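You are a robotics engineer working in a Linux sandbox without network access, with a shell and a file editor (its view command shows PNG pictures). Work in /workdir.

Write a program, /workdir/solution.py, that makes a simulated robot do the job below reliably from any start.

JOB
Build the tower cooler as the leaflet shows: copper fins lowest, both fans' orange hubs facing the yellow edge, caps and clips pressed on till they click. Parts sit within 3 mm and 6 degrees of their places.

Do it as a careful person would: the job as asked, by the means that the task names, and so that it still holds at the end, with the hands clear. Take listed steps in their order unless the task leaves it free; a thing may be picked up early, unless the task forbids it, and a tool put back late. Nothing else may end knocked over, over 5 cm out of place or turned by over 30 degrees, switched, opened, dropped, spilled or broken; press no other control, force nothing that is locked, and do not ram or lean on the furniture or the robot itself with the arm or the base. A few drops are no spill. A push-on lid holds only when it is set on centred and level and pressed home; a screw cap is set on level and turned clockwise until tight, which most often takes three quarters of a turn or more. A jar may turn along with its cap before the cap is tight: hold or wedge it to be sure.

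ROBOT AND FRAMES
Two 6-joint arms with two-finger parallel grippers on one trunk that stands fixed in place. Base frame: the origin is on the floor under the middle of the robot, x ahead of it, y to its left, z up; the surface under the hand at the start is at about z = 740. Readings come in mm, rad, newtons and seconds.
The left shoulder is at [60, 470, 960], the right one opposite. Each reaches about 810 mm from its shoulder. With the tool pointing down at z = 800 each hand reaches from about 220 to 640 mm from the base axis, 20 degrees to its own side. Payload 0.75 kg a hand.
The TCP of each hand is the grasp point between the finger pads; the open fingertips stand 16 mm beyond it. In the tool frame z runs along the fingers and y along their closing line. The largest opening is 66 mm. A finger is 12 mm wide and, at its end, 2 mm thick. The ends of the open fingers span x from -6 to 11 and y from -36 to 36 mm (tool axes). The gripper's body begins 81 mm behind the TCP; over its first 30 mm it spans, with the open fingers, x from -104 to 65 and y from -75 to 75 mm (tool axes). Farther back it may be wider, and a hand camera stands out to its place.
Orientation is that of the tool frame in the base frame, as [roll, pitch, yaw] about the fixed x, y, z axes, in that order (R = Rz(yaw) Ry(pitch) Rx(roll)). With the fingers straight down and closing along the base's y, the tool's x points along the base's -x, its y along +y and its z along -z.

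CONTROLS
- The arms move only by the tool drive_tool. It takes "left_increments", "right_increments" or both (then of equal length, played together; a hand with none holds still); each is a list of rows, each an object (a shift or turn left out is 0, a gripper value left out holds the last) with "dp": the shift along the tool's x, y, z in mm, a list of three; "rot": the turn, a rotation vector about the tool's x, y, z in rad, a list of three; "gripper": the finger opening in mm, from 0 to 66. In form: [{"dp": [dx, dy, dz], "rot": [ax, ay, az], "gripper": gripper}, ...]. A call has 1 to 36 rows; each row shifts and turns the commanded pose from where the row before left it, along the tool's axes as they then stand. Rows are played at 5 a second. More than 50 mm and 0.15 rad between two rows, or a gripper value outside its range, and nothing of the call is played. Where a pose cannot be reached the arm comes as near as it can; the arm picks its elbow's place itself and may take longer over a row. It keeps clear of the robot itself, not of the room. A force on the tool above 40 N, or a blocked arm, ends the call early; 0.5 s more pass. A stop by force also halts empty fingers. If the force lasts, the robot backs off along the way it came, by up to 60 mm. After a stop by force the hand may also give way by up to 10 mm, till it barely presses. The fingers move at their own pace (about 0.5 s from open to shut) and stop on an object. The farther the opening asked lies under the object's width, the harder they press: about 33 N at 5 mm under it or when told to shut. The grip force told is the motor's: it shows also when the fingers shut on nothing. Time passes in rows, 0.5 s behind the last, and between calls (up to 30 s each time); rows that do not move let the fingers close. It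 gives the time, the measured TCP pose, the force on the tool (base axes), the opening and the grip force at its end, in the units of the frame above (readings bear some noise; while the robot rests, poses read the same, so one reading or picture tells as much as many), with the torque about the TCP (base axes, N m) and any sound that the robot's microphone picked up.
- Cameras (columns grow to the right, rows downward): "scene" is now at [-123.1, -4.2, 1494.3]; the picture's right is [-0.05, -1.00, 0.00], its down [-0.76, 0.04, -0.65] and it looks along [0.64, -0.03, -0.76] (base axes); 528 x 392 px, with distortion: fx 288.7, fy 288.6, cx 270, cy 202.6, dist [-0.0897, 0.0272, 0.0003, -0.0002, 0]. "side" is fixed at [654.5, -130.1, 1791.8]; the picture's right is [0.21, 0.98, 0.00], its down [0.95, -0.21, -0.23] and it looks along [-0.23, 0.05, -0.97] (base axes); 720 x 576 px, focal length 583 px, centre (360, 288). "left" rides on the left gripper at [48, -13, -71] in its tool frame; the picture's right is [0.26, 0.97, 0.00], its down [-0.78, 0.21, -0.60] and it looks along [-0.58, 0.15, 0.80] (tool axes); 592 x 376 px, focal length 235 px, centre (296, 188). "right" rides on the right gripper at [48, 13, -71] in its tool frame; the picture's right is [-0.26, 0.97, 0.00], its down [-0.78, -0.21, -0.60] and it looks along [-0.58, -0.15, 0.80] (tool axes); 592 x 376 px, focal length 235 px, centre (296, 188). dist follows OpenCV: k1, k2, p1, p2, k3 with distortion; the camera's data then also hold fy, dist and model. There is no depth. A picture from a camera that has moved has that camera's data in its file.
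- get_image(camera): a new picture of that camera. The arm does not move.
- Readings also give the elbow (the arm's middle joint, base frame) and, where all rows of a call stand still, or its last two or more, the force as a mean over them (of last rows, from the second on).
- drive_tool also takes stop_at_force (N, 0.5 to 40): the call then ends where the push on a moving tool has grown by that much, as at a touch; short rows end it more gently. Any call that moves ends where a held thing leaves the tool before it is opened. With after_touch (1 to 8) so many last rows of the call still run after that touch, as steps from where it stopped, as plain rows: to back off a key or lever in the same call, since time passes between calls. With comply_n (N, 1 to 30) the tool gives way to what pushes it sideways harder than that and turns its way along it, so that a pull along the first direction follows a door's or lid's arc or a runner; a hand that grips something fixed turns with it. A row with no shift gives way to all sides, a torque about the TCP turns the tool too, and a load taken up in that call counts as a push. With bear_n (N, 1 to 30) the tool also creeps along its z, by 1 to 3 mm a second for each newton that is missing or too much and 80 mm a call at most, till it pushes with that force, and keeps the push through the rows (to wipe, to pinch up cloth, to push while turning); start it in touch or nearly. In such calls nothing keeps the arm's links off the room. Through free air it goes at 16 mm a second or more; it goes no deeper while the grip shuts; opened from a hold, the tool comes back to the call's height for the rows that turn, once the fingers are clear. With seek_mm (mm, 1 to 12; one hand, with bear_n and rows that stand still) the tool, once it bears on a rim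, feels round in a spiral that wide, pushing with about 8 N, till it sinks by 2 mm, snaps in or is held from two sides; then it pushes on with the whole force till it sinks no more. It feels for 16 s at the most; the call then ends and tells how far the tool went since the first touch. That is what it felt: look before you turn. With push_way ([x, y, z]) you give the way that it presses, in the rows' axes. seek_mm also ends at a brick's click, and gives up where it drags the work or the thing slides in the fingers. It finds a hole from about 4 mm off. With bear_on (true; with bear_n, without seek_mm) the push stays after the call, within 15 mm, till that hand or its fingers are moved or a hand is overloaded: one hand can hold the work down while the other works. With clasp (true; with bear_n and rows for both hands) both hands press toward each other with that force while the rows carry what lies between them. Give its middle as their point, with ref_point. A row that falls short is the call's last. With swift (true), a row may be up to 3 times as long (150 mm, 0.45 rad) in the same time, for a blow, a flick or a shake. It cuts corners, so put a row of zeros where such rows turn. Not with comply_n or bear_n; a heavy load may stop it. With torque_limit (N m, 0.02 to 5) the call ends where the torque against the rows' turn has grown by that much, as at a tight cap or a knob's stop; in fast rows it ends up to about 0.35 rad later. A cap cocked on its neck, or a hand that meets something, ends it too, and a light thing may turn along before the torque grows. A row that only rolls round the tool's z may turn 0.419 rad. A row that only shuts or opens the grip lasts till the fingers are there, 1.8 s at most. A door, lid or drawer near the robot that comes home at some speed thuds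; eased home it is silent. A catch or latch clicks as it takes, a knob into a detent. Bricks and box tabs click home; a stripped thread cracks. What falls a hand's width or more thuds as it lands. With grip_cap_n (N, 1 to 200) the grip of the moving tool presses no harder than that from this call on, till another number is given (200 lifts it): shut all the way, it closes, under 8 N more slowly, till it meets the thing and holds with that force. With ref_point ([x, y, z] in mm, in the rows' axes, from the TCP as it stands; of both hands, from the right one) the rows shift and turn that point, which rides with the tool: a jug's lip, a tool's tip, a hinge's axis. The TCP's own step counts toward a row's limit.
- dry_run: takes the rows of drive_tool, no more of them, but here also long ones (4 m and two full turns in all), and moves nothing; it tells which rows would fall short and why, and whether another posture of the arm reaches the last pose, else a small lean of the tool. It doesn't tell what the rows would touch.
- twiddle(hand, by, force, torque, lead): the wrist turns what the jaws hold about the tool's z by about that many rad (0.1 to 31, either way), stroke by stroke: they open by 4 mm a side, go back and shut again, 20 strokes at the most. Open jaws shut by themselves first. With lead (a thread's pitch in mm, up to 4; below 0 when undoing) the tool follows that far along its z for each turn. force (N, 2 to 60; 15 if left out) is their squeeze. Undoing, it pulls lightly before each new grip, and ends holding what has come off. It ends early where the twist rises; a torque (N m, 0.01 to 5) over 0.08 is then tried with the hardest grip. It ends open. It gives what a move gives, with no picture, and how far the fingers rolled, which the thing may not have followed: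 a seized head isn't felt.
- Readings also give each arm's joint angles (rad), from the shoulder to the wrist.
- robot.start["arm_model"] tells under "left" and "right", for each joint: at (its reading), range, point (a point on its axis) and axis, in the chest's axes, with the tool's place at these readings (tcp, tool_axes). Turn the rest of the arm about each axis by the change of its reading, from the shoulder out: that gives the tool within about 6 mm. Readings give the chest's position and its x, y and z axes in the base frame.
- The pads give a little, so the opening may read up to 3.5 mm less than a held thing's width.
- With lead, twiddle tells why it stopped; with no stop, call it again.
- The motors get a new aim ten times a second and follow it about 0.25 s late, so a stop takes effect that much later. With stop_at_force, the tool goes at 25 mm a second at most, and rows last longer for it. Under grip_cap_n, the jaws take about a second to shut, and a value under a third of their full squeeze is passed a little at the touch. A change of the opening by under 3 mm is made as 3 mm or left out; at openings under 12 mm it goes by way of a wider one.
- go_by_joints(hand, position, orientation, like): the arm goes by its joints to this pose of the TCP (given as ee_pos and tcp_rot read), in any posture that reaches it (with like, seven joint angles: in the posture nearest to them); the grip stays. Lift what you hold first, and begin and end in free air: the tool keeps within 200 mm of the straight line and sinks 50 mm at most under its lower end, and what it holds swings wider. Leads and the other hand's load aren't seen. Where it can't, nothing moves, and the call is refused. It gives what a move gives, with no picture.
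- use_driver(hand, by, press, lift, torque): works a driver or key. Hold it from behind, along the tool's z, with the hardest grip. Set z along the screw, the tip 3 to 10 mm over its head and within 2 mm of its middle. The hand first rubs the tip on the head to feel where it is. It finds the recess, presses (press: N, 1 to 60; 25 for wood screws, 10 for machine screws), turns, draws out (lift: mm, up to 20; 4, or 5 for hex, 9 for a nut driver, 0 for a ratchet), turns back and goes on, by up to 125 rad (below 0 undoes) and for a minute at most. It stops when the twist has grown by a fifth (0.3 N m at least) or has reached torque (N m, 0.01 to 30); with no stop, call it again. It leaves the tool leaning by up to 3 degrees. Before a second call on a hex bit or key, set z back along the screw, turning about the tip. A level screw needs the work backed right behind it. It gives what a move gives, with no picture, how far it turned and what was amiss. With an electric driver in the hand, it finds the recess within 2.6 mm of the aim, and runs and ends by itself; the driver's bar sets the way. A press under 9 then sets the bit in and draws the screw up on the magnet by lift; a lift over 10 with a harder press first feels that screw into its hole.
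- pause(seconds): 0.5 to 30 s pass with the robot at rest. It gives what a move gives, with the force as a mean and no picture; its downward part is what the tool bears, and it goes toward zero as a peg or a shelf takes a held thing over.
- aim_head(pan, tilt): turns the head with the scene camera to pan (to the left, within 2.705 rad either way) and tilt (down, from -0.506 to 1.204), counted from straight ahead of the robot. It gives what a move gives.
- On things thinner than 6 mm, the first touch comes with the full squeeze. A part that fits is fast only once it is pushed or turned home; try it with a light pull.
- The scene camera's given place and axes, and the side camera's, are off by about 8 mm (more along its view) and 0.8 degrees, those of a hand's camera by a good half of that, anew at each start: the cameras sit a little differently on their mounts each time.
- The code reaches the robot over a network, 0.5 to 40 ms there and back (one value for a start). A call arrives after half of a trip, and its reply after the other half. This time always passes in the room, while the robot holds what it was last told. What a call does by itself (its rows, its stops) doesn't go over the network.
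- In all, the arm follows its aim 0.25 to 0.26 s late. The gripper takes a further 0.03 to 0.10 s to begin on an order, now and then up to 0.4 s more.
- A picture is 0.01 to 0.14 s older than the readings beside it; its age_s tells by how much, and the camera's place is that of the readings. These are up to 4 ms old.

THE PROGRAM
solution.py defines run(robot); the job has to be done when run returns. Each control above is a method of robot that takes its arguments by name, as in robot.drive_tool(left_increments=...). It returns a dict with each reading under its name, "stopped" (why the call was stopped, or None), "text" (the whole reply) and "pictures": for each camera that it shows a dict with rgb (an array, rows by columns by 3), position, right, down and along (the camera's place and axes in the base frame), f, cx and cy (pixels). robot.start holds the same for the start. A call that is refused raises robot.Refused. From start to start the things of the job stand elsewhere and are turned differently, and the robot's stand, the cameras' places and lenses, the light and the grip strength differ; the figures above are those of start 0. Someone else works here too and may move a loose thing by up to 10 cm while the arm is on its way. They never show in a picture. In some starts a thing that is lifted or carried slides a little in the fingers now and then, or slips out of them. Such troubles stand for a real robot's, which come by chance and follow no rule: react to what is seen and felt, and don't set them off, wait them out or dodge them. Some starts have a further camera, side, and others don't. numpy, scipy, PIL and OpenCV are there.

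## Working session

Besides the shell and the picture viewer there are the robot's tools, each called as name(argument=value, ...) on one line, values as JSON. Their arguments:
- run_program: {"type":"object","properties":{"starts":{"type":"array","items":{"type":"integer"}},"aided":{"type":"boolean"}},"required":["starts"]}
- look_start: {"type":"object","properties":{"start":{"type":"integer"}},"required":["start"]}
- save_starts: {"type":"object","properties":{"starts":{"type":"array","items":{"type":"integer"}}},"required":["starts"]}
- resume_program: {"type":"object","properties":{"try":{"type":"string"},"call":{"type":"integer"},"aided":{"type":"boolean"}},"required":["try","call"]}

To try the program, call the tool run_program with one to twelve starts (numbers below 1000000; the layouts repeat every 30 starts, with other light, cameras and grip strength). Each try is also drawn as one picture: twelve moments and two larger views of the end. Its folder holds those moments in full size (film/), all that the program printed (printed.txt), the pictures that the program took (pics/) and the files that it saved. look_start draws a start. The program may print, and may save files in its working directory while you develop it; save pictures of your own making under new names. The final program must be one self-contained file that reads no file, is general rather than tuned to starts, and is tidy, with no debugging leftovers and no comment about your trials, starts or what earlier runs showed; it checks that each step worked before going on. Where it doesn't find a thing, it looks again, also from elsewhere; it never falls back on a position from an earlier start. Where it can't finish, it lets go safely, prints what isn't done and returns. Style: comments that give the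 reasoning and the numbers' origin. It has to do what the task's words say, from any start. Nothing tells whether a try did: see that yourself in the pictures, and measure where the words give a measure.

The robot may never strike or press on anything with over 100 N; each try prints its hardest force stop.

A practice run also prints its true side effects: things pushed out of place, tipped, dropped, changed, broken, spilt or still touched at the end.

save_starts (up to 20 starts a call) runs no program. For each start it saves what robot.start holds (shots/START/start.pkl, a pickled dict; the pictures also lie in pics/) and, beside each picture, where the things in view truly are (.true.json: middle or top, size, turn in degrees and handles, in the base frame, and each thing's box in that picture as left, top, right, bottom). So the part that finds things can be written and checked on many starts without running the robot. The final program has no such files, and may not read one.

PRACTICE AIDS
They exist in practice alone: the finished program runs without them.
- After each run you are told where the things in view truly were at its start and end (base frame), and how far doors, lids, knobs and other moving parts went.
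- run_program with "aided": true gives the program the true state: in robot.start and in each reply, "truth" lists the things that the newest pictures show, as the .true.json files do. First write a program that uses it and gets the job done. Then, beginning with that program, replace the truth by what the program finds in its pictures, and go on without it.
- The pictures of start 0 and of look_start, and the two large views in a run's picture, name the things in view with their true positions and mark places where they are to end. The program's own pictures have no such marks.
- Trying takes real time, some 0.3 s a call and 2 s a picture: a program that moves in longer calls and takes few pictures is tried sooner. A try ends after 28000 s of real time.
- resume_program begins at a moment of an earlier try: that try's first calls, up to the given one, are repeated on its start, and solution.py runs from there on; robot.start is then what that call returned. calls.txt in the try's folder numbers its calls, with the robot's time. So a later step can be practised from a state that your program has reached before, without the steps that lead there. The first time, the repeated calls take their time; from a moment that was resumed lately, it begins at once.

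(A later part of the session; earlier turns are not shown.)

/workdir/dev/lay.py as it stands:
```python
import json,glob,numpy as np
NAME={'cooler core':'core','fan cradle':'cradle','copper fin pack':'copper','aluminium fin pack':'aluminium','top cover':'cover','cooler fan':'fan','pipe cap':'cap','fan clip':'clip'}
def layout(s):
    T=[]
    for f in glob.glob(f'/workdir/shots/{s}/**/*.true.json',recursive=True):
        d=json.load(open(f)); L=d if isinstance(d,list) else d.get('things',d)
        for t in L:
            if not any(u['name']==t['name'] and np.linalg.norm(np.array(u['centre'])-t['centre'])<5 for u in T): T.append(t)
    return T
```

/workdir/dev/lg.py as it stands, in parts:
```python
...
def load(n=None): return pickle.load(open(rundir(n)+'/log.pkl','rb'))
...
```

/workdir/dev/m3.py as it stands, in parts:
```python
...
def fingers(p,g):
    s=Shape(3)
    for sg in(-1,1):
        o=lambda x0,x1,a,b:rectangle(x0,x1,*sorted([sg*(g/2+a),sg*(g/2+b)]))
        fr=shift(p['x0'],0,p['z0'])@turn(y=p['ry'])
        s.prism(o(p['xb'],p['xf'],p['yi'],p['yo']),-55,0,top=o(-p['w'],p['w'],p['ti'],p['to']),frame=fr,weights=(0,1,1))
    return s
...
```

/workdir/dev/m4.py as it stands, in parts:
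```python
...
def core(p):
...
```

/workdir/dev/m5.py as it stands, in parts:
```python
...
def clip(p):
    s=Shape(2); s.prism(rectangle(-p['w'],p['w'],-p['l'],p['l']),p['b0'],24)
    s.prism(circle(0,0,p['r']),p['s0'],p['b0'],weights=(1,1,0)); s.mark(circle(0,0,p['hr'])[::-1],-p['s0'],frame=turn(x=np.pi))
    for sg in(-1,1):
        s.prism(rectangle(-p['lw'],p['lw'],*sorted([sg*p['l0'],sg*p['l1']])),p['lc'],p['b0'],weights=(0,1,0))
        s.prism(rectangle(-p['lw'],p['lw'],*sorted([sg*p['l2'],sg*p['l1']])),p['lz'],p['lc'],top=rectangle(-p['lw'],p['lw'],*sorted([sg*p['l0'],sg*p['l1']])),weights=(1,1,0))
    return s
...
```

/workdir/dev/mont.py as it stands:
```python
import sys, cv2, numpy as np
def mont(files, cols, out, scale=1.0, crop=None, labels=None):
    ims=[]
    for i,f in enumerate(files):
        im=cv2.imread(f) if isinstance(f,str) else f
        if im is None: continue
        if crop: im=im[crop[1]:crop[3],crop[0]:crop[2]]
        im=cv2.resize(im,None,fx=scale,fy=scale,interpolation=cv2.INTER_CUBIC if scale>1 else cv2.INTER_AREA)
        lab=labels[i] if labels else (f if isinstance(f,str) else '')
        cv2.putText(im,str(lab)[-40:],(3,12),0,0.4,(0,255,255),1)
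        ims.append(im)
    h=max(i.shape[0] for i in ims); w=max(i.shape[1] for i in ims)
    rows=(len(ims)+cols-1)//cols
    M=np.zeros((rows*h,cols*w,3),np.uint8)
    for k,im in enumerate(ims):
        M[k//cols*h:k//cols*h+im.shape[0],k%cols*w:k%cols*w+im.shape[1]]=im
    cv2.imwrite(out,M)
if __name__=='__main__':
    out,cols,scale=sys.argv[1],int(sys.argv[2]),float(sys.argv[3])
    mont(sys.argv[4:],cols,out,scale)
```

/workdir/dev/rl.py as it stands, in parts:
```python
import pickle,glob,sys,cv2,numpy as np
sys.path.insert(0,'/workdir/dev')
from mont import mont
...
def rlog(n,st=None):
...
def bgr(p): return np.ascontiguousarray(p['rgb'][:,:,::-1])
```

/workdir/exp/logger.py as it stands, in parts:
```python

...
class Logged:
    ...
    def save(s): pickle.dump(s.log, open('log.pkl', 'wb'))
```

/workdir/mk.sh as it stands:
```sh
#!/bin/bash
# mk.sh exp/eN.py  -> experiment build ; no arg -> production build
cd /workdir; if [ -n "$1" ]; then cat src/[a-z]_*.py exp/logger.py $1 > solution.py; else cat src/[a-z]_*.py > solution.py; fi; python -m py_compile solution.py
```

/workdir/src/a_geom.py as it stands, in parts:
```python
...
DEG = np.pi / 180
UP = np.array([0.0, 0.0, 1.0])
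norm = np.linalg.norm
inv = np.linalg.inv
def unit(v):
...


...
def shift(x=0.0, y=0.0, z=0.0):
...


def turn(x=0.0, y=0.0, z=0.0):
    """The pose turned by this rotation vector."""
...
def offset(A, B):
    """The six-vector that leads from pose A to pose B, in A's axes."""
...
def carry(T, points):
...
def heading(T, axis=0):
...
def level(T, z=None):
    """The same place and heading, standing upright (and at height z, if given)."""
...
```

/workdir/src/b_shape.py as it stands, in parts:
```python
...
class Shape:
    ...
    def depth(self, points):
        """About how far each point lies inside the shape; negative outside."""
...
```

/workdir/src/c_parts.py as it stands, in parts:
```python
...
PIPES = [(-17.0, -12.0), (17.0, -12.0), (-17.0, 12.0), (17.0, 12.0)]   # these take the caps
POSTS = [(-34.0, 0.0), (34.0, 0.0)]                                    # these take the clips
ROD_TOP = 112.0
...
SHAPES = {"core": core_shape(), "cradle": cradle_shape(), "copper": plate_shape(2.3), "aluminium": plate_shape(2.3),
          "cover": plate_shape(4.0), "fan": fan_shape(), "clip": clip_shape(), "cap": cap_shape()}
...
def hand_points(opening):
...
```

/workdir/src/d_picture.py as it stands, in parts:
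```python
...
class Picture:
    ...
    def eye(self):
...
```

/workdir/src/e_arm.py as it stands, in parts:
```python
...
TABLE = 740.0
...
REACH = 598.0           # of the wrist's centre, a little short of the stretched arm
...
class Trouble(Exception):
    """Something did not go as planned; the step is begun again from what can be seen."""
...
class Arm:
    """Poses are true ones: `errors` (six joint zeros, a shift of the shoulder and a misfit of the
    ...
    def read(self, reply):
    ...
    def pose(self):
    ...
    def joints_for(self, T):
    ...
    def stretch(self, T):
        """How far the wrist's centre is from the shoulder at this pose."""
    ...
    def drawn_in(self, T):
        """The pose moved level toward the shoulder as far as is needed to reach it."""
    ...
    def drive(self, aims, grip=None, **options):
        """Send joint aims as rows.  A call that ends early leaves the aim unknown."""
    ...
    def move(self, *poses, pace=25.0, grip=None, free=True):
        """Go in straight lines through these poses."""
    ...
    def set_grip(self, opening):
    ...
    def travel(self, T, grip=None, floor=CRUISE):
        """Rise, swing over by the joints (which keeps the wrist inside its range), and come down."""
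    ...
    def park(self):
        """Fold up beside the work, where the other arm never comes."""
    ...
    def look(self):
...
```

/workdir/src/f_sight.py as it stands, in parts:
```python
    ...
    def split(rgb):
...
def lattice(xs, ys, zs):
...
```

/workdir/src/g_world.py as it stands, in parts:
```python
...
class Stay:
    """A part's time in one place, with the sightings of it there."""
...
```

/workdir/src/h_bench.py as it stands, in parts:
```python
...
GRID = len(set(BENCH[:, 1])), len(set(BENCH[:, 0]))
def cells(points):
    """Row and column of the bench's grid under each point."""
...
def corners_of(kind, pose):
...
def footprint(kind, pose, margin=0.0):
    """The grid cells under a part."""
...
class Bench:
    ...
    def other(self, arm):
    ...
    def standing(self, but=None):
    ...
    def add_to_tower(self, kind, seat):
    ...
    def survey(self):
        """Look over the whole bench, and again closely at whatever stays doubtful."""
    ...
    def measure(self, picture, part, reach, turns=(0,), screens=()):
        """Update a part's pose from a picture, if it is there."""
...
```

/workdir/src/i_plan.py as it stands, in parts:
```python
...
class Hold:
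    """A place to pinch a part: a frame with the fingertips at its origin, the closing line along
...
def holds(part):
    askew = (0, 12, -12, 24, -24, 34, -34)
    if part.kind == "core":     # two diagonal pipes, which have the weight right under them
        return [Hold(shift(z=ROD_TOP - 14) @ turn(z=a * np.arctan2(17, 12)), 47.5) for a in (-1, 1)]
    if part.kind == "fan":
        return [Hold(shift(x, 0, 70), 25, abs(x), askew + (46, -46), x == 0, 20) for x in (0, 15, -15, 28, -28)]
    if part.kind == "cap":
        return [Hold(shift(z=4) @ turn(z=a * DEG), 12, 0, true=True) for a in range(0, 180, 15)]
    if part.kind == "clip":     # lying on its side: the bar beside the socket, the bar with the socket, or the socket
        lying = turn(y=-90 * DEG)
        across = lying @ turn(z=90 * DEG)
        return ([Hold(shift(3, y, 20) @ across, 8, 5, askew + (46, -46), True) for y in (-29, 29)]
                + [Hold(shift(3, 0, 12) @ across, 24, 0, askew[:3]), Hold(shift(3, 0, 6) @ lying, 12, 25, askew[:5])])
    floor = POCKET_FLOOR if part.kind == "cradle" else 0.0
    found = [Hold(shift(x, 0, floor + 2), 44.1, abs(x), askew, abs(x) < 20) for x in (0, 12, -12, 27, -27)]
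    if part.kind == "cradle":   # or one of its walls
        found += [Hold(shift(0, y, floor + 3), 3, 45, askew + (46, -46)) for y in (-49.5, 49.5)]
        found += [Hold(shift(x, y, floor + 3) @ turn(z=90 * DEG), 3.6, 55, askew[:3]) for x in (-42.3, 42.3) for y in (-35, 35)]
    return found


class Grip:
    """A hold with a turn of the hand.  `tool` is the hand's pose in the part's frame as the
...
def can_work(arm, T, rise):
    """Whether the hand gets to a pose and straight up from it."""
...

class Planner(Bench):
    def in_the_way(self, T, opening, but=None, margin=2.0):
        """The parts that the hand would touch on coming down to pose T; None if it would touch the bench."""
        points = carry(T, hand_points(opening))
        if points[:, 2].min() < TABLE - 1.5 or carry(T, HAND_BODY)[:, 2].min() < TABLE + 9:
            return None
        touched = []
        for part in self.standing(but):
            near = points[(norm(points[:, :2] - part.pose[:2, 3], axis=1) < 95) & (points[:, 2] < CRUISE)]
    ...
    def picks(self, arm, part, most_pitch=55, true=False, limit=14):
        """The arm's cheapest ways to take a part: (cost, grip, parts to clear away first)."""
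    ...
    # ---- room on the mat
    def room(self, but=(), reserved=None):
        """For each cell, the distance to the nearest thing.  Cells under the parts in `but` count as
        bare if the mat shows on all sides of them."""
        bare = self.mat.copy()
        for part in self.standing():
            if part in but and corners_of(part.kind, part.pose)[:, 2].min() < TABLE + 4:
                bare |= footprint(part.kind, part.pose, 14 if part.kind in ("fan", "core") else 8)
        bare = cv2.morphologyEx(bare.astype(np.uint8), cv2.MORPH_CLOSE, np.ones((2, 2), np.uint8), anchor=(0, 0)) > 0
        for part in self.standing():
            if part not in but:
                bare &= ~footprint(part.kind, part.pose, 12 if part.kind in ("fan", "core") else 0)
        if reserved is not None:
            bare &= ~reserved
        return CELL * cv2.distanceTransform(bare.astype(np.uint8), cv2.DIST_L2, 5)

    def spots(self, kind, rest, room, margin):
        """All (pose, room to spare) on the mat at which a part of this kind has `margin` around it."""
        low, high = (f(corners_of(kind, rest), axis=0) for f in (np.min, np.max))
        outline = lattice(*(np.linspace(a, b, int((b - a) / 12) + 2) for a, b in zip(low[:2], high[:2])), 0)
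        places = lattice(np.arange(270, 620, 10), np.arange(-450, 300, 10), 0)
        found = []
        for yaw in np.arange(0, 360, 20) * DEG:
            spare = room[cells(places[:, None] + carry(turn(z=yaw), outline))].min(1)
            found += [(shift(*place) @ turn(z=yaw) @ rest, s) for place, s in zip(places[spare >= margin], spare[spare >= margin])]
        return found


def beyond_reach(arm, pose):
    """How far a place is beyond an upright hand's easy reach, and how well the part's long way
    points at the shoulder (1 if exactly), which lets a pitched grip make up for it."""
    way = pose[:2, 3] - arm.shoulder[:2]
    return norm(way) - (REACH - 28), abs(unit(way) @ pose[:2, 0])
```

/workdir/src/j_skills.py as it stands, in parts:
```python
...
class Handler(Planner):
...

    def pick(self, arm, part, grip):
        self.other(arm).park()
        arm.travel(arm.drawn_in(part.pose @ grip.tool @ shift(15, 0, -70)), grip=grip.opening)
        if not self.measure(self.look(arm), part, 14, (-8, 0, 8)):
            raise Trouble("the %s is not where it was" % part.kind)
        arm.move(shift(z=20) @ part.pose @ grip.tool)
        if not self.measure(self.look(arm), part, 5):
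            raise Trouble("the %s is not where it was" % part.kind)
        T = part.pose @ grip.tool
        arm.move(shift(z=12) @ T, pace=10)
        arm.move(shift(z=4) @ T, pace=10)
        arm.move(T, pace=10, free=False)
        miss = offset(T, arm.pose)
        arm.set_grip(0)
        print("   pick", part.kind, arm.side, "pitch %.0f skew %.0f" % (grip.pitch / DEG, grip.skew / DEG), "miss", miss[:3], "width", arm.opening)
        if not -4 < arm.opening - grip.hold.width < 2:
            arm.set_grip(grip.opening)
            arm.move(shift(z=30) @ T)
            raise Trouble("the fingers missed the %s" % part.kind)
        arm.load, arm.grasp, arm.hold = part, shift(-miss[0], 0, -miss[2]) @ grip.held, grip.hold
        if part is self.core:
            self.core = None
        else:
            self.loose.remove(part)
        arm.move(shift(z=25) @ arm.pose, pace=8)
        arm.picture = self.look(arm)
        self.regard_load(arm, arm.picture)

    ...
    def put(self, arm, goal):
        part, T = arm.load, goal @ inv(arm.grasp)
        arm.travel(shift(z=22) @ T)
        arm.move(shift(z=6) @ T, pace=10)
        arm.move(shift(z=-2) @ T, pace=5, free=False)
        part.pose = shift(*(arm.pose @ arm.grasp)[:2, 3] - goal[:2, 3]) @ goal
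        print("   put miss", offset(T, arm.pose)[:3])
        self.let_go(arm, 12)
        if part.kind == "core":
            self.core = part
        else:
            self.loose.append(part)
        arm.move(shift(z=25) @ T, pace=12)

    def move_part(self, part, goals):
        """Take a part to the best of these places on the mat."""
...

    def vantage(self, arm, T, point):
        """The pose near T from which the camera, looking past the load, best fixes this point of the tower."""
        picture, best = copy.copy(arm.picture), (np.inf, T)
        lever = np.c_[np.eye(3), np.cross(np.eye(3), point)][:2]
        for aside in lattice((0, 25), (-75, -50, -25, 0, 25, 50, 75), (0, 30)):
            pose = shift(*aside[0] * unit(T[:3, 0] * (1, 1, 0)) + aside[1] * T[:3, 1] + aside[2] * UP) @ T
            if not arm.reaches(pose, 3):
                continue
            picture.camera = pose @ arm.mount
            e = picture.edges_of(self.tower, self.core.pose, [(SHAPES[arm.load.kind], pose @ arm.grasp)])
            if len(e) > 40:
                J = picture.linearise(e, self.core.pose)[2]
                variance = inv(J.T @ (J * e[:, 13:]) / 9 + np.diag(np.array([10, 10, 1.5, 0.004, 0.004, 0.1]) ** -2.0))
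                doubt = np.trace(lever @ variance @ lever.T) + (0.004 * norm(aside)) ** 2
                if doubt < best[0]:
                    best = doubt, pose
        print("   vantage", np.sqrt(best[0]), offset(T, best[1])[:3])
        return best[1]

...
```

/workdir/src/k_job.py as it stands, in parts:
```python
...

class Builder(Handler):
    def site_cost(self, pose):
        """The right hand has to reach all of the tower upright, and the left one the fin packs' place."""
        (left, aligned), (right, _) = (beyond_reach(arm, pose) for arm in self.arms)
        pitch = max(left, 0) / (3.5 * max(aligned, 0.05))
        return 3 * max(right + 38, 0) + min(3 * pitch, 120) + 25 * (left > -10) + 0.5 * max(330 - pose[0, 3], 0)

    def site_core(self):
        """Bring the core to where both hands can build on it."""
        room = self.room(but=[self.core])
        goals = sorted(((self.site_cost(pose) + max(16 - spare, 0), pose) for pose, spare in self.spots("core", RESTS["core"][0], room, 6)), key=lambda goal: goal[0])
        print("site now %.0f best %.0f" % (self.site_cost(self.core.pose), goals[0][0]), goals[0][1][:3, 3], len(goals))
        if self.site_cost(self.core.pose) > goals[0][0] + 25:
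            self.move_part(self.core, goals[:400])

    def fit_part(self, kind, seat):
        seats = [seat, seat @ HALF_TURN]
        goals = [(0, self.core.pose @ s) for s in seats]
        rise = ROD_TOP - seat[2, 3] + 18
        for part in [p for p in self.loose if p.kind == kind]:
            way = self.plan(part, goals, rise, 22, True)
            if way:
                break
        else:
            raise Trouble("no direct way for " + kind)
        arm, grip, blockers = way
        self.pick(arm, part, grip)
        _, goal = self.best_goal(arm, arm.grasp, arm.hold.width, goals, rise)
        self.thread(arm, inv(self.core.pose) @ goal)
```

```bash
cd /workdir && cat > dev/cl.py <<'EOF'
import sys; sys.path.insert(0,'/workdir/dev')
from rl import *
n,st,a=int(sys.argv[1]),int(sys.argv[2]),int(sys.argv[3]); b=int(sys.argv[4]) if len(sys.argv)>4 else 10**6
L=rlog(n,st); ims=[]; lab=[]
if a<0: a+=L[-1]['n']
for e in L:
    if not a<=e['n']<=b: continue
    o=e['out']
    if e['name']=='get_image': ims.append(bgr(o['pictures'][e['kw']['camera']])); lab.append(e['n']); print(e['n'],'pic',e['kw']['camera']); continue
    for h in('left','right'):
        if h+'_increments' in e['kw']:
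            R=e['kw'][h+'_increments']; snd=[l for l in o['text'].split('\n') if 'sound' in l.lower() or 'heard' in l.lower() or 'click' in l.lower()]
            print(e['n'],h[0],len(R),'d',np.sum([r.get('dp',[0,0,0]) for r in R],0).round(1),'pos',o[h+'_ee_pos'],'F',o[h+'_force'],'w',o[h+'_gripper_width'],o[h+'_grasp_force'],{k:v for k,v in e['kw'].items() if 'incr' not in k} or '',o['stopped'] or '',snd or '')
if ims: mont(ims[-9:],3,'/workdir/v/cl.png',labels=lab[-9:])
EOF
python dev/cl.py 14 26 41; cp v/cl.png v/cl2.png; python dev/cl.py 14 18 41; python -c "
import cv2,numpy as np
cv2.imwrite('v/cl.png',np.vstack([cv2.imread('v/cl.png'),cv2.imread('v/cl2.png')]))"
```

```text
41 l 13 d [-19.8 281.3  73.6] pos [265.0, 521.1, 961.3] F [2.3, -0.5, 0.9] w 0.0 25.1   
42 r 17 d [-300.6  422.8   65.5] pos [443.2, -61.1, 916.2] F [-3.9, -3.4, 0.1] w 61.8 0.0   
43 pic right
44 r 6 d [-26.7  -5.7  50.8] pos [466.6, -44.9, 866.9] F [-3.5, -3.9, 0.8] w 61.8 0.1   
45 pic right
46 r 1 d [-1.5 -2.1  8.5] pos [470.4, -45.6, 859.3] F [-4.4, -3.7, -0.6] w 61.8 0.0   
47 r 1 d [ 4.6  3.8 12.1] pos [470.3, -44.3, 851.7] F [-0.7, 0.0, 0.7] w 61.8 0.1   
48 r 1 d [ 0.5 -1.1  4.8] pos [470.9, -46.5, 845.4] F [0.5, -1.0, 0.8] w 61.8 0.1   
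49 r 4 d [0. 0. 0.] pos [467.5, -42.1, 845.1] F [-1.9, -1.8, 1.7] w 47.2 32.0   
50 r 7 d [ -7.9   5.1 -40.3] pos [461.2, -48.3, 848.1] F [-3.0, -3.8, -18.6] w 47.2 32.0   
51 pic right
52 r 15 d [88.6 50.7  0.9] pos [448.0, -60.7, 858.6] F [1.2, 1.0, 0.0] w 37.3 0.1  stopped in row 6 (right hand): the arm was blocked; the commanded pose is now the measured one 
41 l 19 d [  71.6 -185.2  114.9] pos [368.8, 21.7, 924.8] F [-2.9, 5.1, -0.6] w 62.0 0.1   
42 pic left
43 l 6 d [-15.7   6.8  49.6] pos [378.1, 7.2, 875.4] F [-3.8, 4.7, 0.0] w 62.0 0.0   
44 pic left
45 l 1 d [ 3.1  1.4 12.3] pos [378.3, 6.5, 866.4] F [0.6, -1.0, 1.8] w 62.0 0.0   
46 l 1 d [0.7 2.3 7.9] pos [378.9, 7.5, 860.2] F [-0.8, 0.3, 1.8] w 62.0 0.1   
47 l 1 d [ 0.3 -1.6  5.3] pos [379.5, 7.0, 855.0] F [-0.4, -0.7, 0.8] w 62.0 0.0   
48 l 4 d [0. 0. 0.] pos [379.6, 7.0, 854.9] F [-0.4, -0.8, 4.0] w 47.2 27.7   
49 l 7 d [ -6.6  -2.9 -41.9] pos [375.9, 12.2, 864.0] F [-5.4, 7.4, -21.0] w 47.2 28.9   
50 pic left
51 l 14 d [  2.3 -54.9   2. ] pos [370.0, 18.4, 955.7] F [0.5, -1.0, -1.1] w 0.0 15.6  stopped in row 5 (left hand): the held thing left the tool; the commanded pose is now the measured one 
```

View /workdir/v/cl.png

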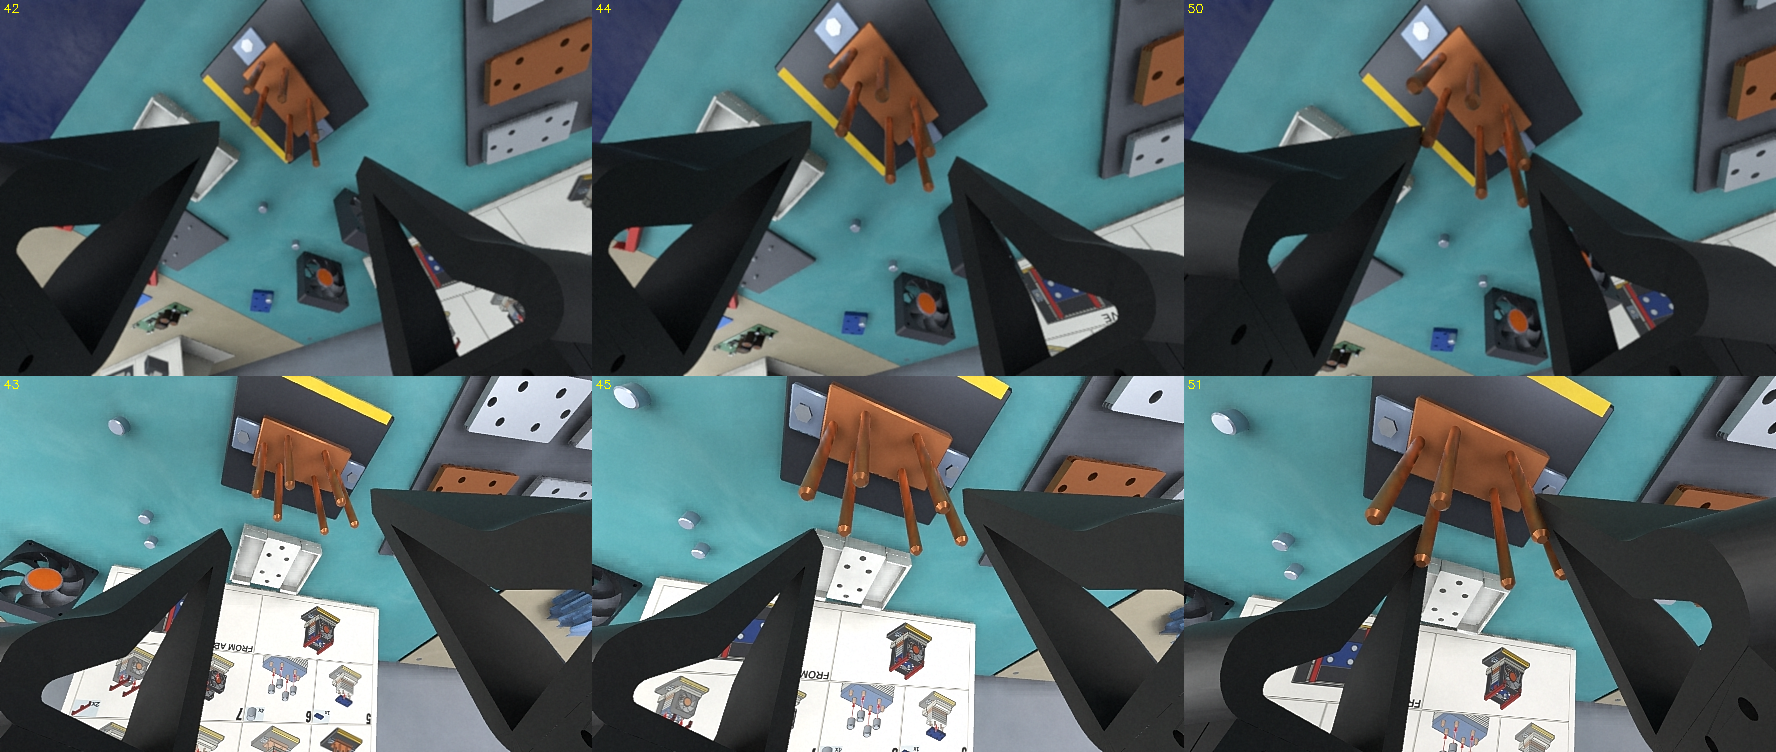

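```bash
cd /workdir
cat >> exp/logger.py <<'EOF'
NAME={'cooler core':'core','fan cradle':'cradle','copper fin pack':'copper','aluminium fin pack':'aluminium','top cover':'cover','cooler fan':'fan','pipe cap':'cap','fan clip':'clip'}
def save_state(b, n):
    pickle.dump(dict(arms=[{k: getattr(a, k) for k in ('side','shoulder','errors','q','aim','opening','told_mount','mount')} for a in b.arms],
                     parts=[(p.kind, p.pose) for p in b.standing()], mat=b.mat, built=b.built), open('state_%d.pkl' % n, 'wb'))
def load_state(r, run, start, n):
    import glob
    d = pickle.load(open(glob.glob('/workdir/runs/%03d_start%d/state_%d.pkl' % (run, start, n))[0], 'rb'))
    real = Arm.__init__
    def fake(s, robot, side):
        s.__dict__.update(next(a for a in d['arms'] if a['side'] == side)); s.robot = robot; s.load = s.grasp = s.hold = s.picture = None
    Arm.__init__ = fake; b = Builder(r); Arm.__init__ = real
    parts = [Stay(k, T) for k, T in d['parts']]; b.core = next(p for p in parts if p.kind == 'core'); b.loose = [p for p in parts if p.kind != 'core']; b.mat = d['mat']
    for k, T in d['built']: b.add_to_tower(k, T)
    r.n = n; return b
def tru(r, kind): return [(t['centre'], t['yaw'], t['tilt'], t['foot_top_z']) for t in r.truth if NAME.get(t['name']) == kind]
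EOF
cat > exp/e10.py <<'EOF'
def run(robot):
    r=Logged(robot); t=time.process_time()
    try:
        b=Builder(r); b.survey(); save_state(b,r.n)
        arm=b.arms[1]; core=b.core; b.arms[0].park()
        hold=Hold(shift(z=22),38.6)
        grip=min((Grip(hold,f,0,0) for f in(0,np.pi)),key=lambda g:abs(arm.joints_for(core.pose@g.tool)[5]))
        print('clear',b.tower.depth(carry(grip.tool,hand_points(grip.opening))).max(),arm.stretch(core.pose@grip.tool))
        arm.travel(shift(z=100)@core.pose@grip.tool,grip=56); b.measure(b.look(arm),core,10)
        T=core.pose@grip.tool; arm.move(shift(z=30)@T,pace=15); arm.move(T,pace=8); arm.set_grip(0); print('w',arm.opening,offset(T,arm.pose)[:3])
        T=arm.pose; rad=unit((arm.shoulder-T[:3,3])*(1,1,0)); tan=np.cross(UP,rad); F=np.c_[rad,tan,UP]
        q0=arm.q; a0=arm.aim; P=T
        for way,n in((rad,6),(-tan,12)):
            for k in range(n):
                P=shift(*way*10)@P
                arm.drive([arm.joints_for(P)+a0-q0]*2)
                print(((P-T)[:3,3]@F).round(),((arm.pose-T)[:3,3]@F).round(1),(arm.reply['right_force']@F).round(1),((arm.aim-arm.q-a0+q0)*1e3).round())
    except Exception: print(traceback.format_exc()[-300:])
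    b.look(arm); print(tru(r,'core')); r.save()
EOF
./mk.sh exp/e10.py
```

```text
(no output)
```

run_program(starts=[18], aided=true)

```text
start 18: the program ran to its end; ended at 89 s after 62 calls; force stops 0; side effects: cool core is still touched; picture: runs/015_start18/film.png
truly, at the start (base frame, mm): cooler core middle [380.0, 10.0, 796.0], turned 2.0 degrees; fan cradle middle [357.0, -134.0, 751.0], turned 97.0 degrees; copper fin pack middle [502.0, 204.0, 759.0], turned -104.0 degrees; copper fin pack middle [601.0, 291.0, 759.0], turned -104.0 degrees; aluminium fin pack middle [455.0, 327.0, 759.0], turned -104.0 degrees; aluminium fin pack middle [575.0, 186.0, 759.0], turned -104.0 degrees; aluminium fin pack middle [429.0, 222.0, 759.0], turned -104.0 degrees; aluminium fin pack middle [528.0, 309.0, 759.0], turned -104.0 degrees; top cover middle [678.0, -308.0, 744.0], turned 131.0 degrees; cooler fan middle [642.0, -133.0, 780.0], turned -156.0 degrees; cooler fan middle [568.0, -10.0, 780.0], turned -160.0 degrees; pipe cap middle [667.0, -275.0, 754.0], turned 30.0 degrees; pipe cap middle [576.0, -134.0, 746.0], turned -103.0 degrees; pipe cap middle [482.0, -120.0, 746.0], turned -153.0 degrees; pipe cap middle [618.0, 38.0, 746.0], turned -175.0 degrees; fan clip middle [464.0, -379.0, 750.0], turned -59.0 degrees
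truly, at the end (base frame, mm): cooler core middle [347.0, -30.0, 796.0], turned -3.0 degrees; fan cradle middle [356.0, -137.0, 751.0], turned 95.0 degrees; copper fin pack middle [502.0, 204.0, 759.0], turned -104.0 degrees; copper fin pack middle [601.0, 291.0, 759.0], turned -104.0 degrees; aluminium fin pack middle [455.0, 327.0, 759.0], turned -104.0 degrees; aluminium fin pack middle [575.0, 186.0, 759.0], turned -104.0 degrees; aluminium fin pack middle [429.0, 222.0, 759.0], turned -104.0 degrees; aluminium fin pack middle [528.0, 309.0, 759.0], turned -104.0 degrees; top cover middle [678.0, -308.0, 744.0], turned 131.0 degrees; cooler fan middle [642.0, -133.0, 780.0], turned -156.0 degrees; cooler fan middle [568.0, -10.0, 780.0], turned -160.0 degrees; pipe cap middle [667.0, -275.0, 754.0], turned 30.0 degrees; pipe cap middle [576.0, -134.0, 746.0], turned -103.0 degrees; pipe cap middle [482.0, -120.0, 746.0], turned -153.0 degrees; pipe cap middle [618.0, 38.0, 746.0], turned -175.0 degrees; fan clip middle [464.0, -379.0, 750.0], turned -59.0 degrees
clear 1.0142221176035164 580.1902890228375
   measure core 0.85 736 [ 0.9  -0.76 -1.5  -0.05 -0.1   0.06]
w 40.0 [-1.23 -0.64 -0.83]
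[10. -0.  0.] [ 0.8 -0.3  0.1] [-20.7  -0.5   0.5] [ -2. -13.  26.   4.  20.   1.]
[20. -0.  0.] [ 9.2 -0.4  0.1] [-23.6   1.    0.2] [ -1. -15.  30.   1.  22.   8.]
[30. -0.  0.] [18.9 -1.2  0.2] [-23.9  -0.2   0.1] [ -3. -15.  30.   3.  22.   8.]
[40. -0.  0.] [27.5 -1.4  0.2] [-22.6   0.   -0.5] [ -3. -17.  34.   1.  23.   6.]
[50. -0.  0.] [38.4 -1.3  0.4] [-22.4   0.4  -0.3] [ -3. -15.  30.   3.  21.   2.]
[60. -0.  0.] [47.9 -1.2  0.7] [-22.9   0.5   0.6] [ -2. -13.  28.   1.  24.   0.]
[ 60. -10.   0.] [48.8 -0.8  0.5] [-15.9   3.6   0.9] [ 18. -10.  22.   2.  28.  12.]
[ 60. -20.   0.] [49.5 -0.9  0.5] [-17.    5.6   1.6] [35. -9. 19.  7. 25. 18.]
[ 60. -30.   0.] [50.3 -0.9  0.6] [-11.1   7.4   0.4] [52. -5. 12. 13. 28. 23.]
[ 60. -40.   0.] [50.4 -1.2  0.6] [-9.4 11.1  0.6] [66. -3.  8. 26. 28. 25.]
[ 60. -50.   0.] [51.8 -3.3  0.6] [-5.1 12.2 -0.2] [79. -2.  5. 32. 20. 24.]
[ 60. -60.   0.] [52.8 -4.7  0.7] [-1.4 15.1  2.5] [94.  1.  0. 36. 15. 25.]
[ 60. -70.   0.] [53.  -6.5  0.6] [-0.8 16.3  2.4] [108.   1.   0.  41.   7.  24.]
[ 60. -80.   0.] [53.7 -8.4  0.7] [ 4.9 18.8  5.1] [120.   2.  -3.  49.   1.  19.]
]*2)
    ~~~~~~~~~^^^^^^^^^^^^^^^^^^^^^^^^^^^^^
  File "solution.py", line 610, in drive
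    raise Trouble("%s arm stopped: %s" % (self.side, self.reply["stopped"]))
<run_path>.Trouble: right arm stopped: stopped in row 2 (right hand): the arm was blocked; the commanded pose is now the measured one

[([347.0, -30.0, 796.0], -3.0, 0, [740.0, 852.0])]
```

```bash
cd /workdir
python - <<'EOF'
s=open('src/i_plan.py').read()
old=s[s.index('    if part.kind == "core":     # two'):s.index('    if part.kind == "fan":')]
new='''    if part.kind == "core":     # low down, or a pull would tip it: the copper block, or a pair of rods
        rods = np.array(PIPES + POSTS)
        pairs = [(rods[i], rods[j]) for i, j in ((0, 1), (2, 3), (0, 3), (1, 2))]
        return ([Hold(shift(x, 0, 21), 39, abs(x) / 3, spare=16) for x in (0, 12, -12, 28, -28)]
                + [Hold(shift(*(a + b) / 2, 36) @ turn(z=-np.arctan2(*(b - a))), norm(b - a) + 6, 12, spare=10) for a, b in pairs])
'''
s=s.replace(old,new)
s=s[:s.index('\n\ndef beyond_reach')]
s=s.replace('''    def room(self, but=(), reserved=None):
        """For each cell, the distance to the nearest thing.  Cells under the parts in `but` count as
        bare if the mat shows on all sides of them."""
        bare = self.mat.copy()
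        for part in self.standing():
            if part in but and corners_of(part.kind, part.pose)[:, 2].min() < TABLE + 4:
                bare |= footprint(part.kind, part.pose, 14 if part.kind in ("fan", "core") else 8)
        bare = cv2.morphologyEx(bare.astype(np.uint8), cv2.MORPH_CLOSE, np.ones((2, 2), np.uint8), anchor=(0, 0)) > 0
''','''    def room(self, but=(), reserved=None):
        """For each cell, the distance to the nearest thing, if the parts in `but` were gone."""
        bare = self.mat.copy()
        for part in but:
            if corners_of(part.kind, part.pose)[:, 2].min() < TABLE + 4:
                bare |= footprint(part.kind, part.pose, 12 if part.kind in ("fan", "core") else 8)
''')
s=s.replace('''        low, high = (f(corners_of(kind, rest), axis=0) for f in (np.min, np.max))
        outline = lattice(*(np.linspace(a, b, int((b - a) / 12) + 2) for a, b in zip(low[:2], high[:2])), 0)
        places''','''        outline = ground_points(kind, rest)
        places''')
s=s.replace('''class Planner(Bench):''','''def ground_points(kind, pose):
    """Points about 12 mm apart under a part that lies square to the axes."""
    corners = corners_of(kind, pose)
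    return lattice(*(np.linspace(a, b, int((b - a) / 12) + 2) for a, b in zip(corners.min(0)[:2], corners.max(0)[:2])), 0)


class Planner(Bench):''')
open('src/i_plan.py','w').write(s)
EOF
cat > src/k_site.py <<'EOF'
# ======================================================================================
# The building site.  The core weighs more than a hand can lift and often stands beyond an
# upright hand's reach, so it is slid.  That takes about 22 N, which these soft arms can give
# only straight toward or away from their shoulders: the way is a zigzag of such legs.
# ======================================================================================
STEEPEST = 22       # degrees of pitch at most for putting a part on
RELAY = 25          # the cost of setting a part down on the way, in degrees of pitch
LEG = 12            # and that of one leg of sliding


def site_cost(arms, place, yaw):
    """What building at this place costs in pitched grips and in passing parts between the hands."""
    def pitches(arm):
        way = place[:2] - arm.shoulder[:2]
        along, across = np.abs(turn(z=-yaw)[:2, :2] @ unit(way)) + 1e-3
        excess = norm(way) - (REACH - 28)
        needed = np.maximum([excess / along, (excess + 35 * across) / along, excess + 21, (excess + 34 * along) / across], 0) / 3.4
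        return np.where(needed > STEEPEST - 4, 150, needed * (1, 1, 2, 2))      # plates, fans, caps, clips

    left, right = map(pitches, arms)
    # The packs lie on the left and the rest on the right, but a clip changes hands to be turned upright.
    return (6 * min(left[0], right[0] + RELAY) + np.minimum(right, left + RELAY)[:3] @ (2, 2, 4)
            + 2 * min(left[3], right[3] + RELAY) + max(320 - place[0], 0))


class Hauler(Handler):
    def route(self):
        """The best legs (arm, place) for the core, and the grid cells that they sweep."""
        core, movable = self.core, [p for p in self.loose if p.kind not in ("copper", "aluminium")]
        outline = carry(turn(z=heading(core.pose)), ground_points("core", np.eye(4)))
        room = self.room(but=movable + [core])
        marks = sum(footprint(p.kind, p.pose, 24 if p.kind == "fan" else 16) * (1 << k) for k, p in enumerate(movable)) + np.zeros(GRID, int)
        least = min(7, room[cells(core.pose[:3, 3] + outline)].min())

        @functools.lru_cache(None)
        def node(x, y):
            under = cells(np.array([x, y, 0]) + outline)
            return room[under].min() >= least, np.bitwise_or.reduce(marks[under]), site_cost(self.arms, np.array([x, y]), heading(core.pose))

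        def key(place):
            return tuple((np.rint(place[:2] / 6) * 6).tolist())

        start = core.pose[:3, 3]
        front, cheapest, best = [(0, start, 0, [])], {}, (node(*key(start))[2] - 10, [])
        for _ in range(7):
            following = []
            for spent, place, touched, legs in front:
                for arm in self.arms:
                    way = (place - arm.shoulder) * (1, 1, 0)
                    if norm(way) > 725 or (legs and legs[-1][0] is arm):
                        continue
                    for distances in (np.arange(-10, -260, -10), np.arange(10, min(90, 690 - norm(way)), 10)):
                        swept = touched
                        for distance in distances:
                            there = place + unit(way) * distance
                            free, mark, cost = node(*key(there))
                            swept |= int(mark)
                            if not free:
                                break
                            total = spent + LEG + abs(distance) / 20 + RELAY * (swept.bit_count() - touched.bit_count())
                            if total < cheapest.get((key(there), arm), np.inf) and total < best[0]:
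                                cheapest[key(there), arm] = total
                                following.append((total, there, swept, legs + [(arm, there)]))
                                best = min(best, (total + cost, legs + [(arm, there)]), key=lambda item: item[0])
            front = [item for item in following if item[0] == cheapest[key(item[1]), item[3][-1][0]]]
        swept, places = np.zeros(GRID, bool), [start] + [place for _, place in best[1]]
        for a, b in zip(places, places[1:]):
            for place in np.linspace(a, b, int(norm(b - a) / 10) + 2):
                swept |= footprint("core", shift(*place - start) @ core.pose, 12)
        print("route %.0f -> %.0f" % (node(*key(start))[2], best[0]), [(a.side[0], p[:2].round()) for a, p in best[1]])
        return best[1], swept

    def haul(self, arm, grip, place):
        """Slide the core to a place on the line through the arm's shoulder."""
        core = self.core
        self.reach_for(arm, core, grip, above=ROD_TOP - 15)
        T, lead = arm.pose, arm.aim - arm.q
        way = unit((core.pose[:3, 3] - arm.shoulder) * (1, 1, 0))
        distance = (place - core.pose[:3, 3]) @ way
        try:
            asked = 0.0
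            for _ in range(int(abs(distance) / 50) + 3):
                gone = (arm.pose - T)[:3, 3] @ way
                if abs(distance - gone) < 3 or abs(asked - gone) > 35:
                    break
                marks = np.linspace(asked, asked + np.clip(distance - gone, -50, 50), 9)[1:]
                arm.drive([arm.joints_for(shift(*way * mark) @ T) + lead for mark in marks])
                asked = marks[-1]
                print("   haul", round(asked), (arm.pose - T)[:3, 3].round(), arm.reply[arm.side + "_force"], arm.opening)
        except Trouble as trouble:
            print(trouble)      # it got some of the way, and the next look tells how far
        arm.drive([arm.q + lead] * 2)       # slacken first, or the hand would spring off
        core.pose = level(arm.pose @ inv(T) @ core.pose, core.pose[2, 3])
        arm.set_grip(grip.opening)
        arm.move(arm.pose @ shift(z=-25), shift(z=ROD_TOP - 25) @ arm.pose @ shift(z=-25), pace=15)
        self.measure(self.look(arm), core, 25, (-16, -8, 0, 8, 16))

    def site_core(self):
        for _ in range(16):
            legs, swept = self.route()
            if not legs:
                return
            arm, place = legs[0]
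            blockers = [p for p in self.loose if p.kind not in ("copper", "aluminium") and (footprint(p.kind, p.pose) & swept).any()]
            slide = place - self.core.pose[:3, 3]
            options = []
            for cost, grip, near in self.picks(arm, self.core, limit=30):
                T = self.core.pose @ grip.tool
                passed = [self.in_the_way(shift(*slide * share) @ T, grip.opening, self.core, 6) for share in (0.3, 0.6, 1)]
                # A pull that misses the middle of the core turns it.
                askew = abs(np.cross(unit(slide), self.core.pose[:3, :3] @ grip.hold.frame[:3, 3])[2])
                if can_work(arm, shift(*slide) @ T, 25) and None not in passed:
                    near = set(near).union(*passed) - set(blockers)
                    options.append((cost + askew + 80 * len(near), grip, list(near)))
            if not options:
                raise Trouble("no grip on the core")
            _, grip, near = min(options, key=lambda option: option[0])
            if blockers + near:
                self.set_aside((blockers + near)[0], swept)
            else:
                self.haul(arm, grip, place)
EOF
git mv 2>/dev/null; mv src/k_job.py src/m_job.py
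python - <<'EOF'
s=open('/workdir/src/j_skills.py').read()
a=s.index('    def pick(self'); b=s.index('        arm.load, arm.grasp, arm.hold = part')
s=s[:a]+'''    def reach_for(self, arm, part, grip, above=20):
        """Look, come nearer and look again, go down and shut the fingers.  Returns the part's pose in the tool frame."""
        self.other(arm).park()
        arm.travel(arm.drawn_in(shift(z=above - 20) @ part.pose @ grip.tool @ shift(15, 0, -70)), grip=grip.opening)
        if not self.measure(self.look(arm), part, 14, (-8, 0, 8)):
            raise Trouble("the %s is not where it was" % part.kind)
        arm.move(arm.drawn_in(shift(z=above) @ part.pose @ grip.tool))
        if not self.measure(self.look(arm), part, 5):
            raise Trouble("the %s is not where it was" % part.kind)
        T = part.pose @ grip.tool
        for height in (above - 8, 4):
            arm.move(arm.drawn_in(shift(z=height) @ T), pace=10)
        arm.move(T, pace=10, free=False)
        miss = offset(T, arm.pose)
        arm.set_grip(0)
        print("   pick", part.kind, arm.side, "pitch %.0f skew %.0f" % (grip.pitch / DEG, grip.skew / DEG), "miss", miss[:3], "width", arm.opening, grip.hold.width)
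        if not -4 < arm.opening - grip.hold.width < 2:
            arm.set_grip(grip.opening)
            arm.move(arm.drawn_in(shift(z=above + 10) @ T))
            raise Trouble("the fingers missed the %s" % part.kind)
        return shift(-miss[0], 0, -miss[2]) @ grip.held

    def pick(self, arm, part, grip):
        arm.grasp = self.reach_for(arm, part, grip)
        arm.load, arm.hold = part, grip.hold
        self.loose.remove(part)
'''+s[s.index('        arm.move(shift(z=25) @ arm.pose, pace=8)'):]
s=s.replace('''        if part.kind == "core":
            self.core = part
        else:
            self.loose.append(part)
''','''        self.loose.append(part)
''')
s=s.replace('''    def vantage(self''','''    def set_aside(self, part, reserved):
        """Move a part to a free place outside the reserved cells, where the right hand can take it upright."""
        room = self.room(but=[part], reserved=reserved)
        goals = [(max(norm(pose[:2, 3] - self.arms[1].shoulder[:2]) - 500, 0) / 3 + 2 * max(22 - spare, 0) + norm(pose[:2, 3] - part.pose[:2, 3]) / 50, pose)
                 for pose, spare in self.spots(part.kind, on_mat(part.kind), room, 8)]
        self.move_part(part, sorted(goals, key=lambda goal: goal[0])[:600])

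    def vantage(self''')
open('/workdir/src/j_skills.py','w').write(s)
s=open('/workdir/src/i_plan.py').read()
s=s.replace('''def ground_points(''','''def on_mat(kind):
    return shift(z=TABLE + 7.7) @ turn(y=96 * DEG) if kind == "clip" else shift(z=TABLE)


def ground_points(''')
open('/workdir/src/i_plan.py','w').write(s)
s=open('/workdir/src/m_job.py').read()
a=s.index('    def site_cost'); b=s.index('    def fit_part')
s=(s[:a]+s[b:]).replace('Builder(Handler)','Builder(Hauler)')
open('/workdir/src/m_job.py','w').write(s)
EOF
cat > dev/d5.py <<'EOF'
exec(open('/workdir/dev/d0.py').read())
def offline(st):
    E,P,M=pickle.load(open(f'/workdir/dev/b{st}.pkl','rb')); b=Builder.__new__(Builder); b.arms=[]
    for side,(e,m) in zip(('left','right'),E):
        a=Arm.__new__(Arm); a.side=side; a.shoulder=np.array([60,470 if side=='left' else -470,960.]); a.errors=e; a.mount=m; a.load=None; b.arms.append(a)
    parts=[Stay(k,T) for k,T in P]; b.core=parts[-1]; b.loose=parts[:-1]; b.built=[]; b.tower=SHAPES['core']; b.mat=M; return b
if __name__=='__main__':
  ims=[]
  for st in (0,5,12,18,19,26,27,28):
    b=offline(st); t=time.time(); print(st,end=' '); legs,swept=b.route(); t=time.time()-t
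    P=b.picks(legs[0][0],b.core,limit=30) if legs else []
    print('   %.1f s'%t,len(P),[(round(c),round(g.pitch/DEG),g.hold.width.__round__(),len(n)) for c,g,n in P[:3]])
    im=cv2.cvtColor((b.mat*80+np.minimum(b.room(but=[p for p in b.standing() if p.kind not in('copper','aluminium')]),40)*3).astype(np.uint8),cv2.COLOR_GRAY2BGR)
    for p in b.standing(): im[footprint(p.kind,p.pose),2]=255
    im[swept,0]=255
    ims.append(im.transpose(1,0,2)[::-1,::-1].copy())
  mont(ims,3,'/workdir/v/d5.png',1.5)
EOF
python dev/d5.py
```

```text
0 route 200 -> 82 [('r', array([ 369., -121.])), ('l', array([323., -32.]))]
   0.2 s 30 [(6, 0, 39, 0), (9, 0, 39, 0), (11, 0, 39, 0)]
5 route 200 -> 54 [('l', array([377.,  92.])), ('r', array([328.,   5.]))]
   0.1 s 30 [(6, 0, 39, 0), (10, 0, 39, 0), (11, 0, 39, 0)]
12 route 2400 -> 102 [('r', array([441., -44.])), ('l', array([358.,  68.])), ('r', array([324.,   7.]))]
   0.2 s 9 [(42, 29, 48, 0), (54, 40, 39, 0), (60, 45, 39, 0)]
18 route 156 -> 29 [('l', array([354.,  50.])), ('r', array([324.,  -2.]))]
   0.1 s 30 [(6, 0, 39, 0), (9, 0, 39, 0), (11, 0, 39, 0)]
19 route 200 -> 15 [('l', array([324., -20.]))]
   0.0 s 7 [(29, 15, 48, 0), (31, 15, 48, 0), (35, 22, 40, 0)]
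26 route 649 -> 84 [('r', array([456., -46.])), ('l', array([420.,   2.])), ('r', array([371., -62.])), ('l', array([331.,   7.]))]
   0.3 s 30 [(10, 0, 39, 0), (11, 0, 39, 0), (14, 8, 39, 0)]
27 route 2400 -> 116 [('r', array([ 398., -129.])), ('l', array([330.,  -7.]))]
   0.2 s 0 []
28 route 1777 -> 74 [('r', array([494.,  50.])), ('l', array([415., 126.])), ('r', array([338.,  -3.]))]
   0.4 s 18 [(42, 35, 39, 0), (43, 40, 39, 0), (48, 40, 39, 0)]
```

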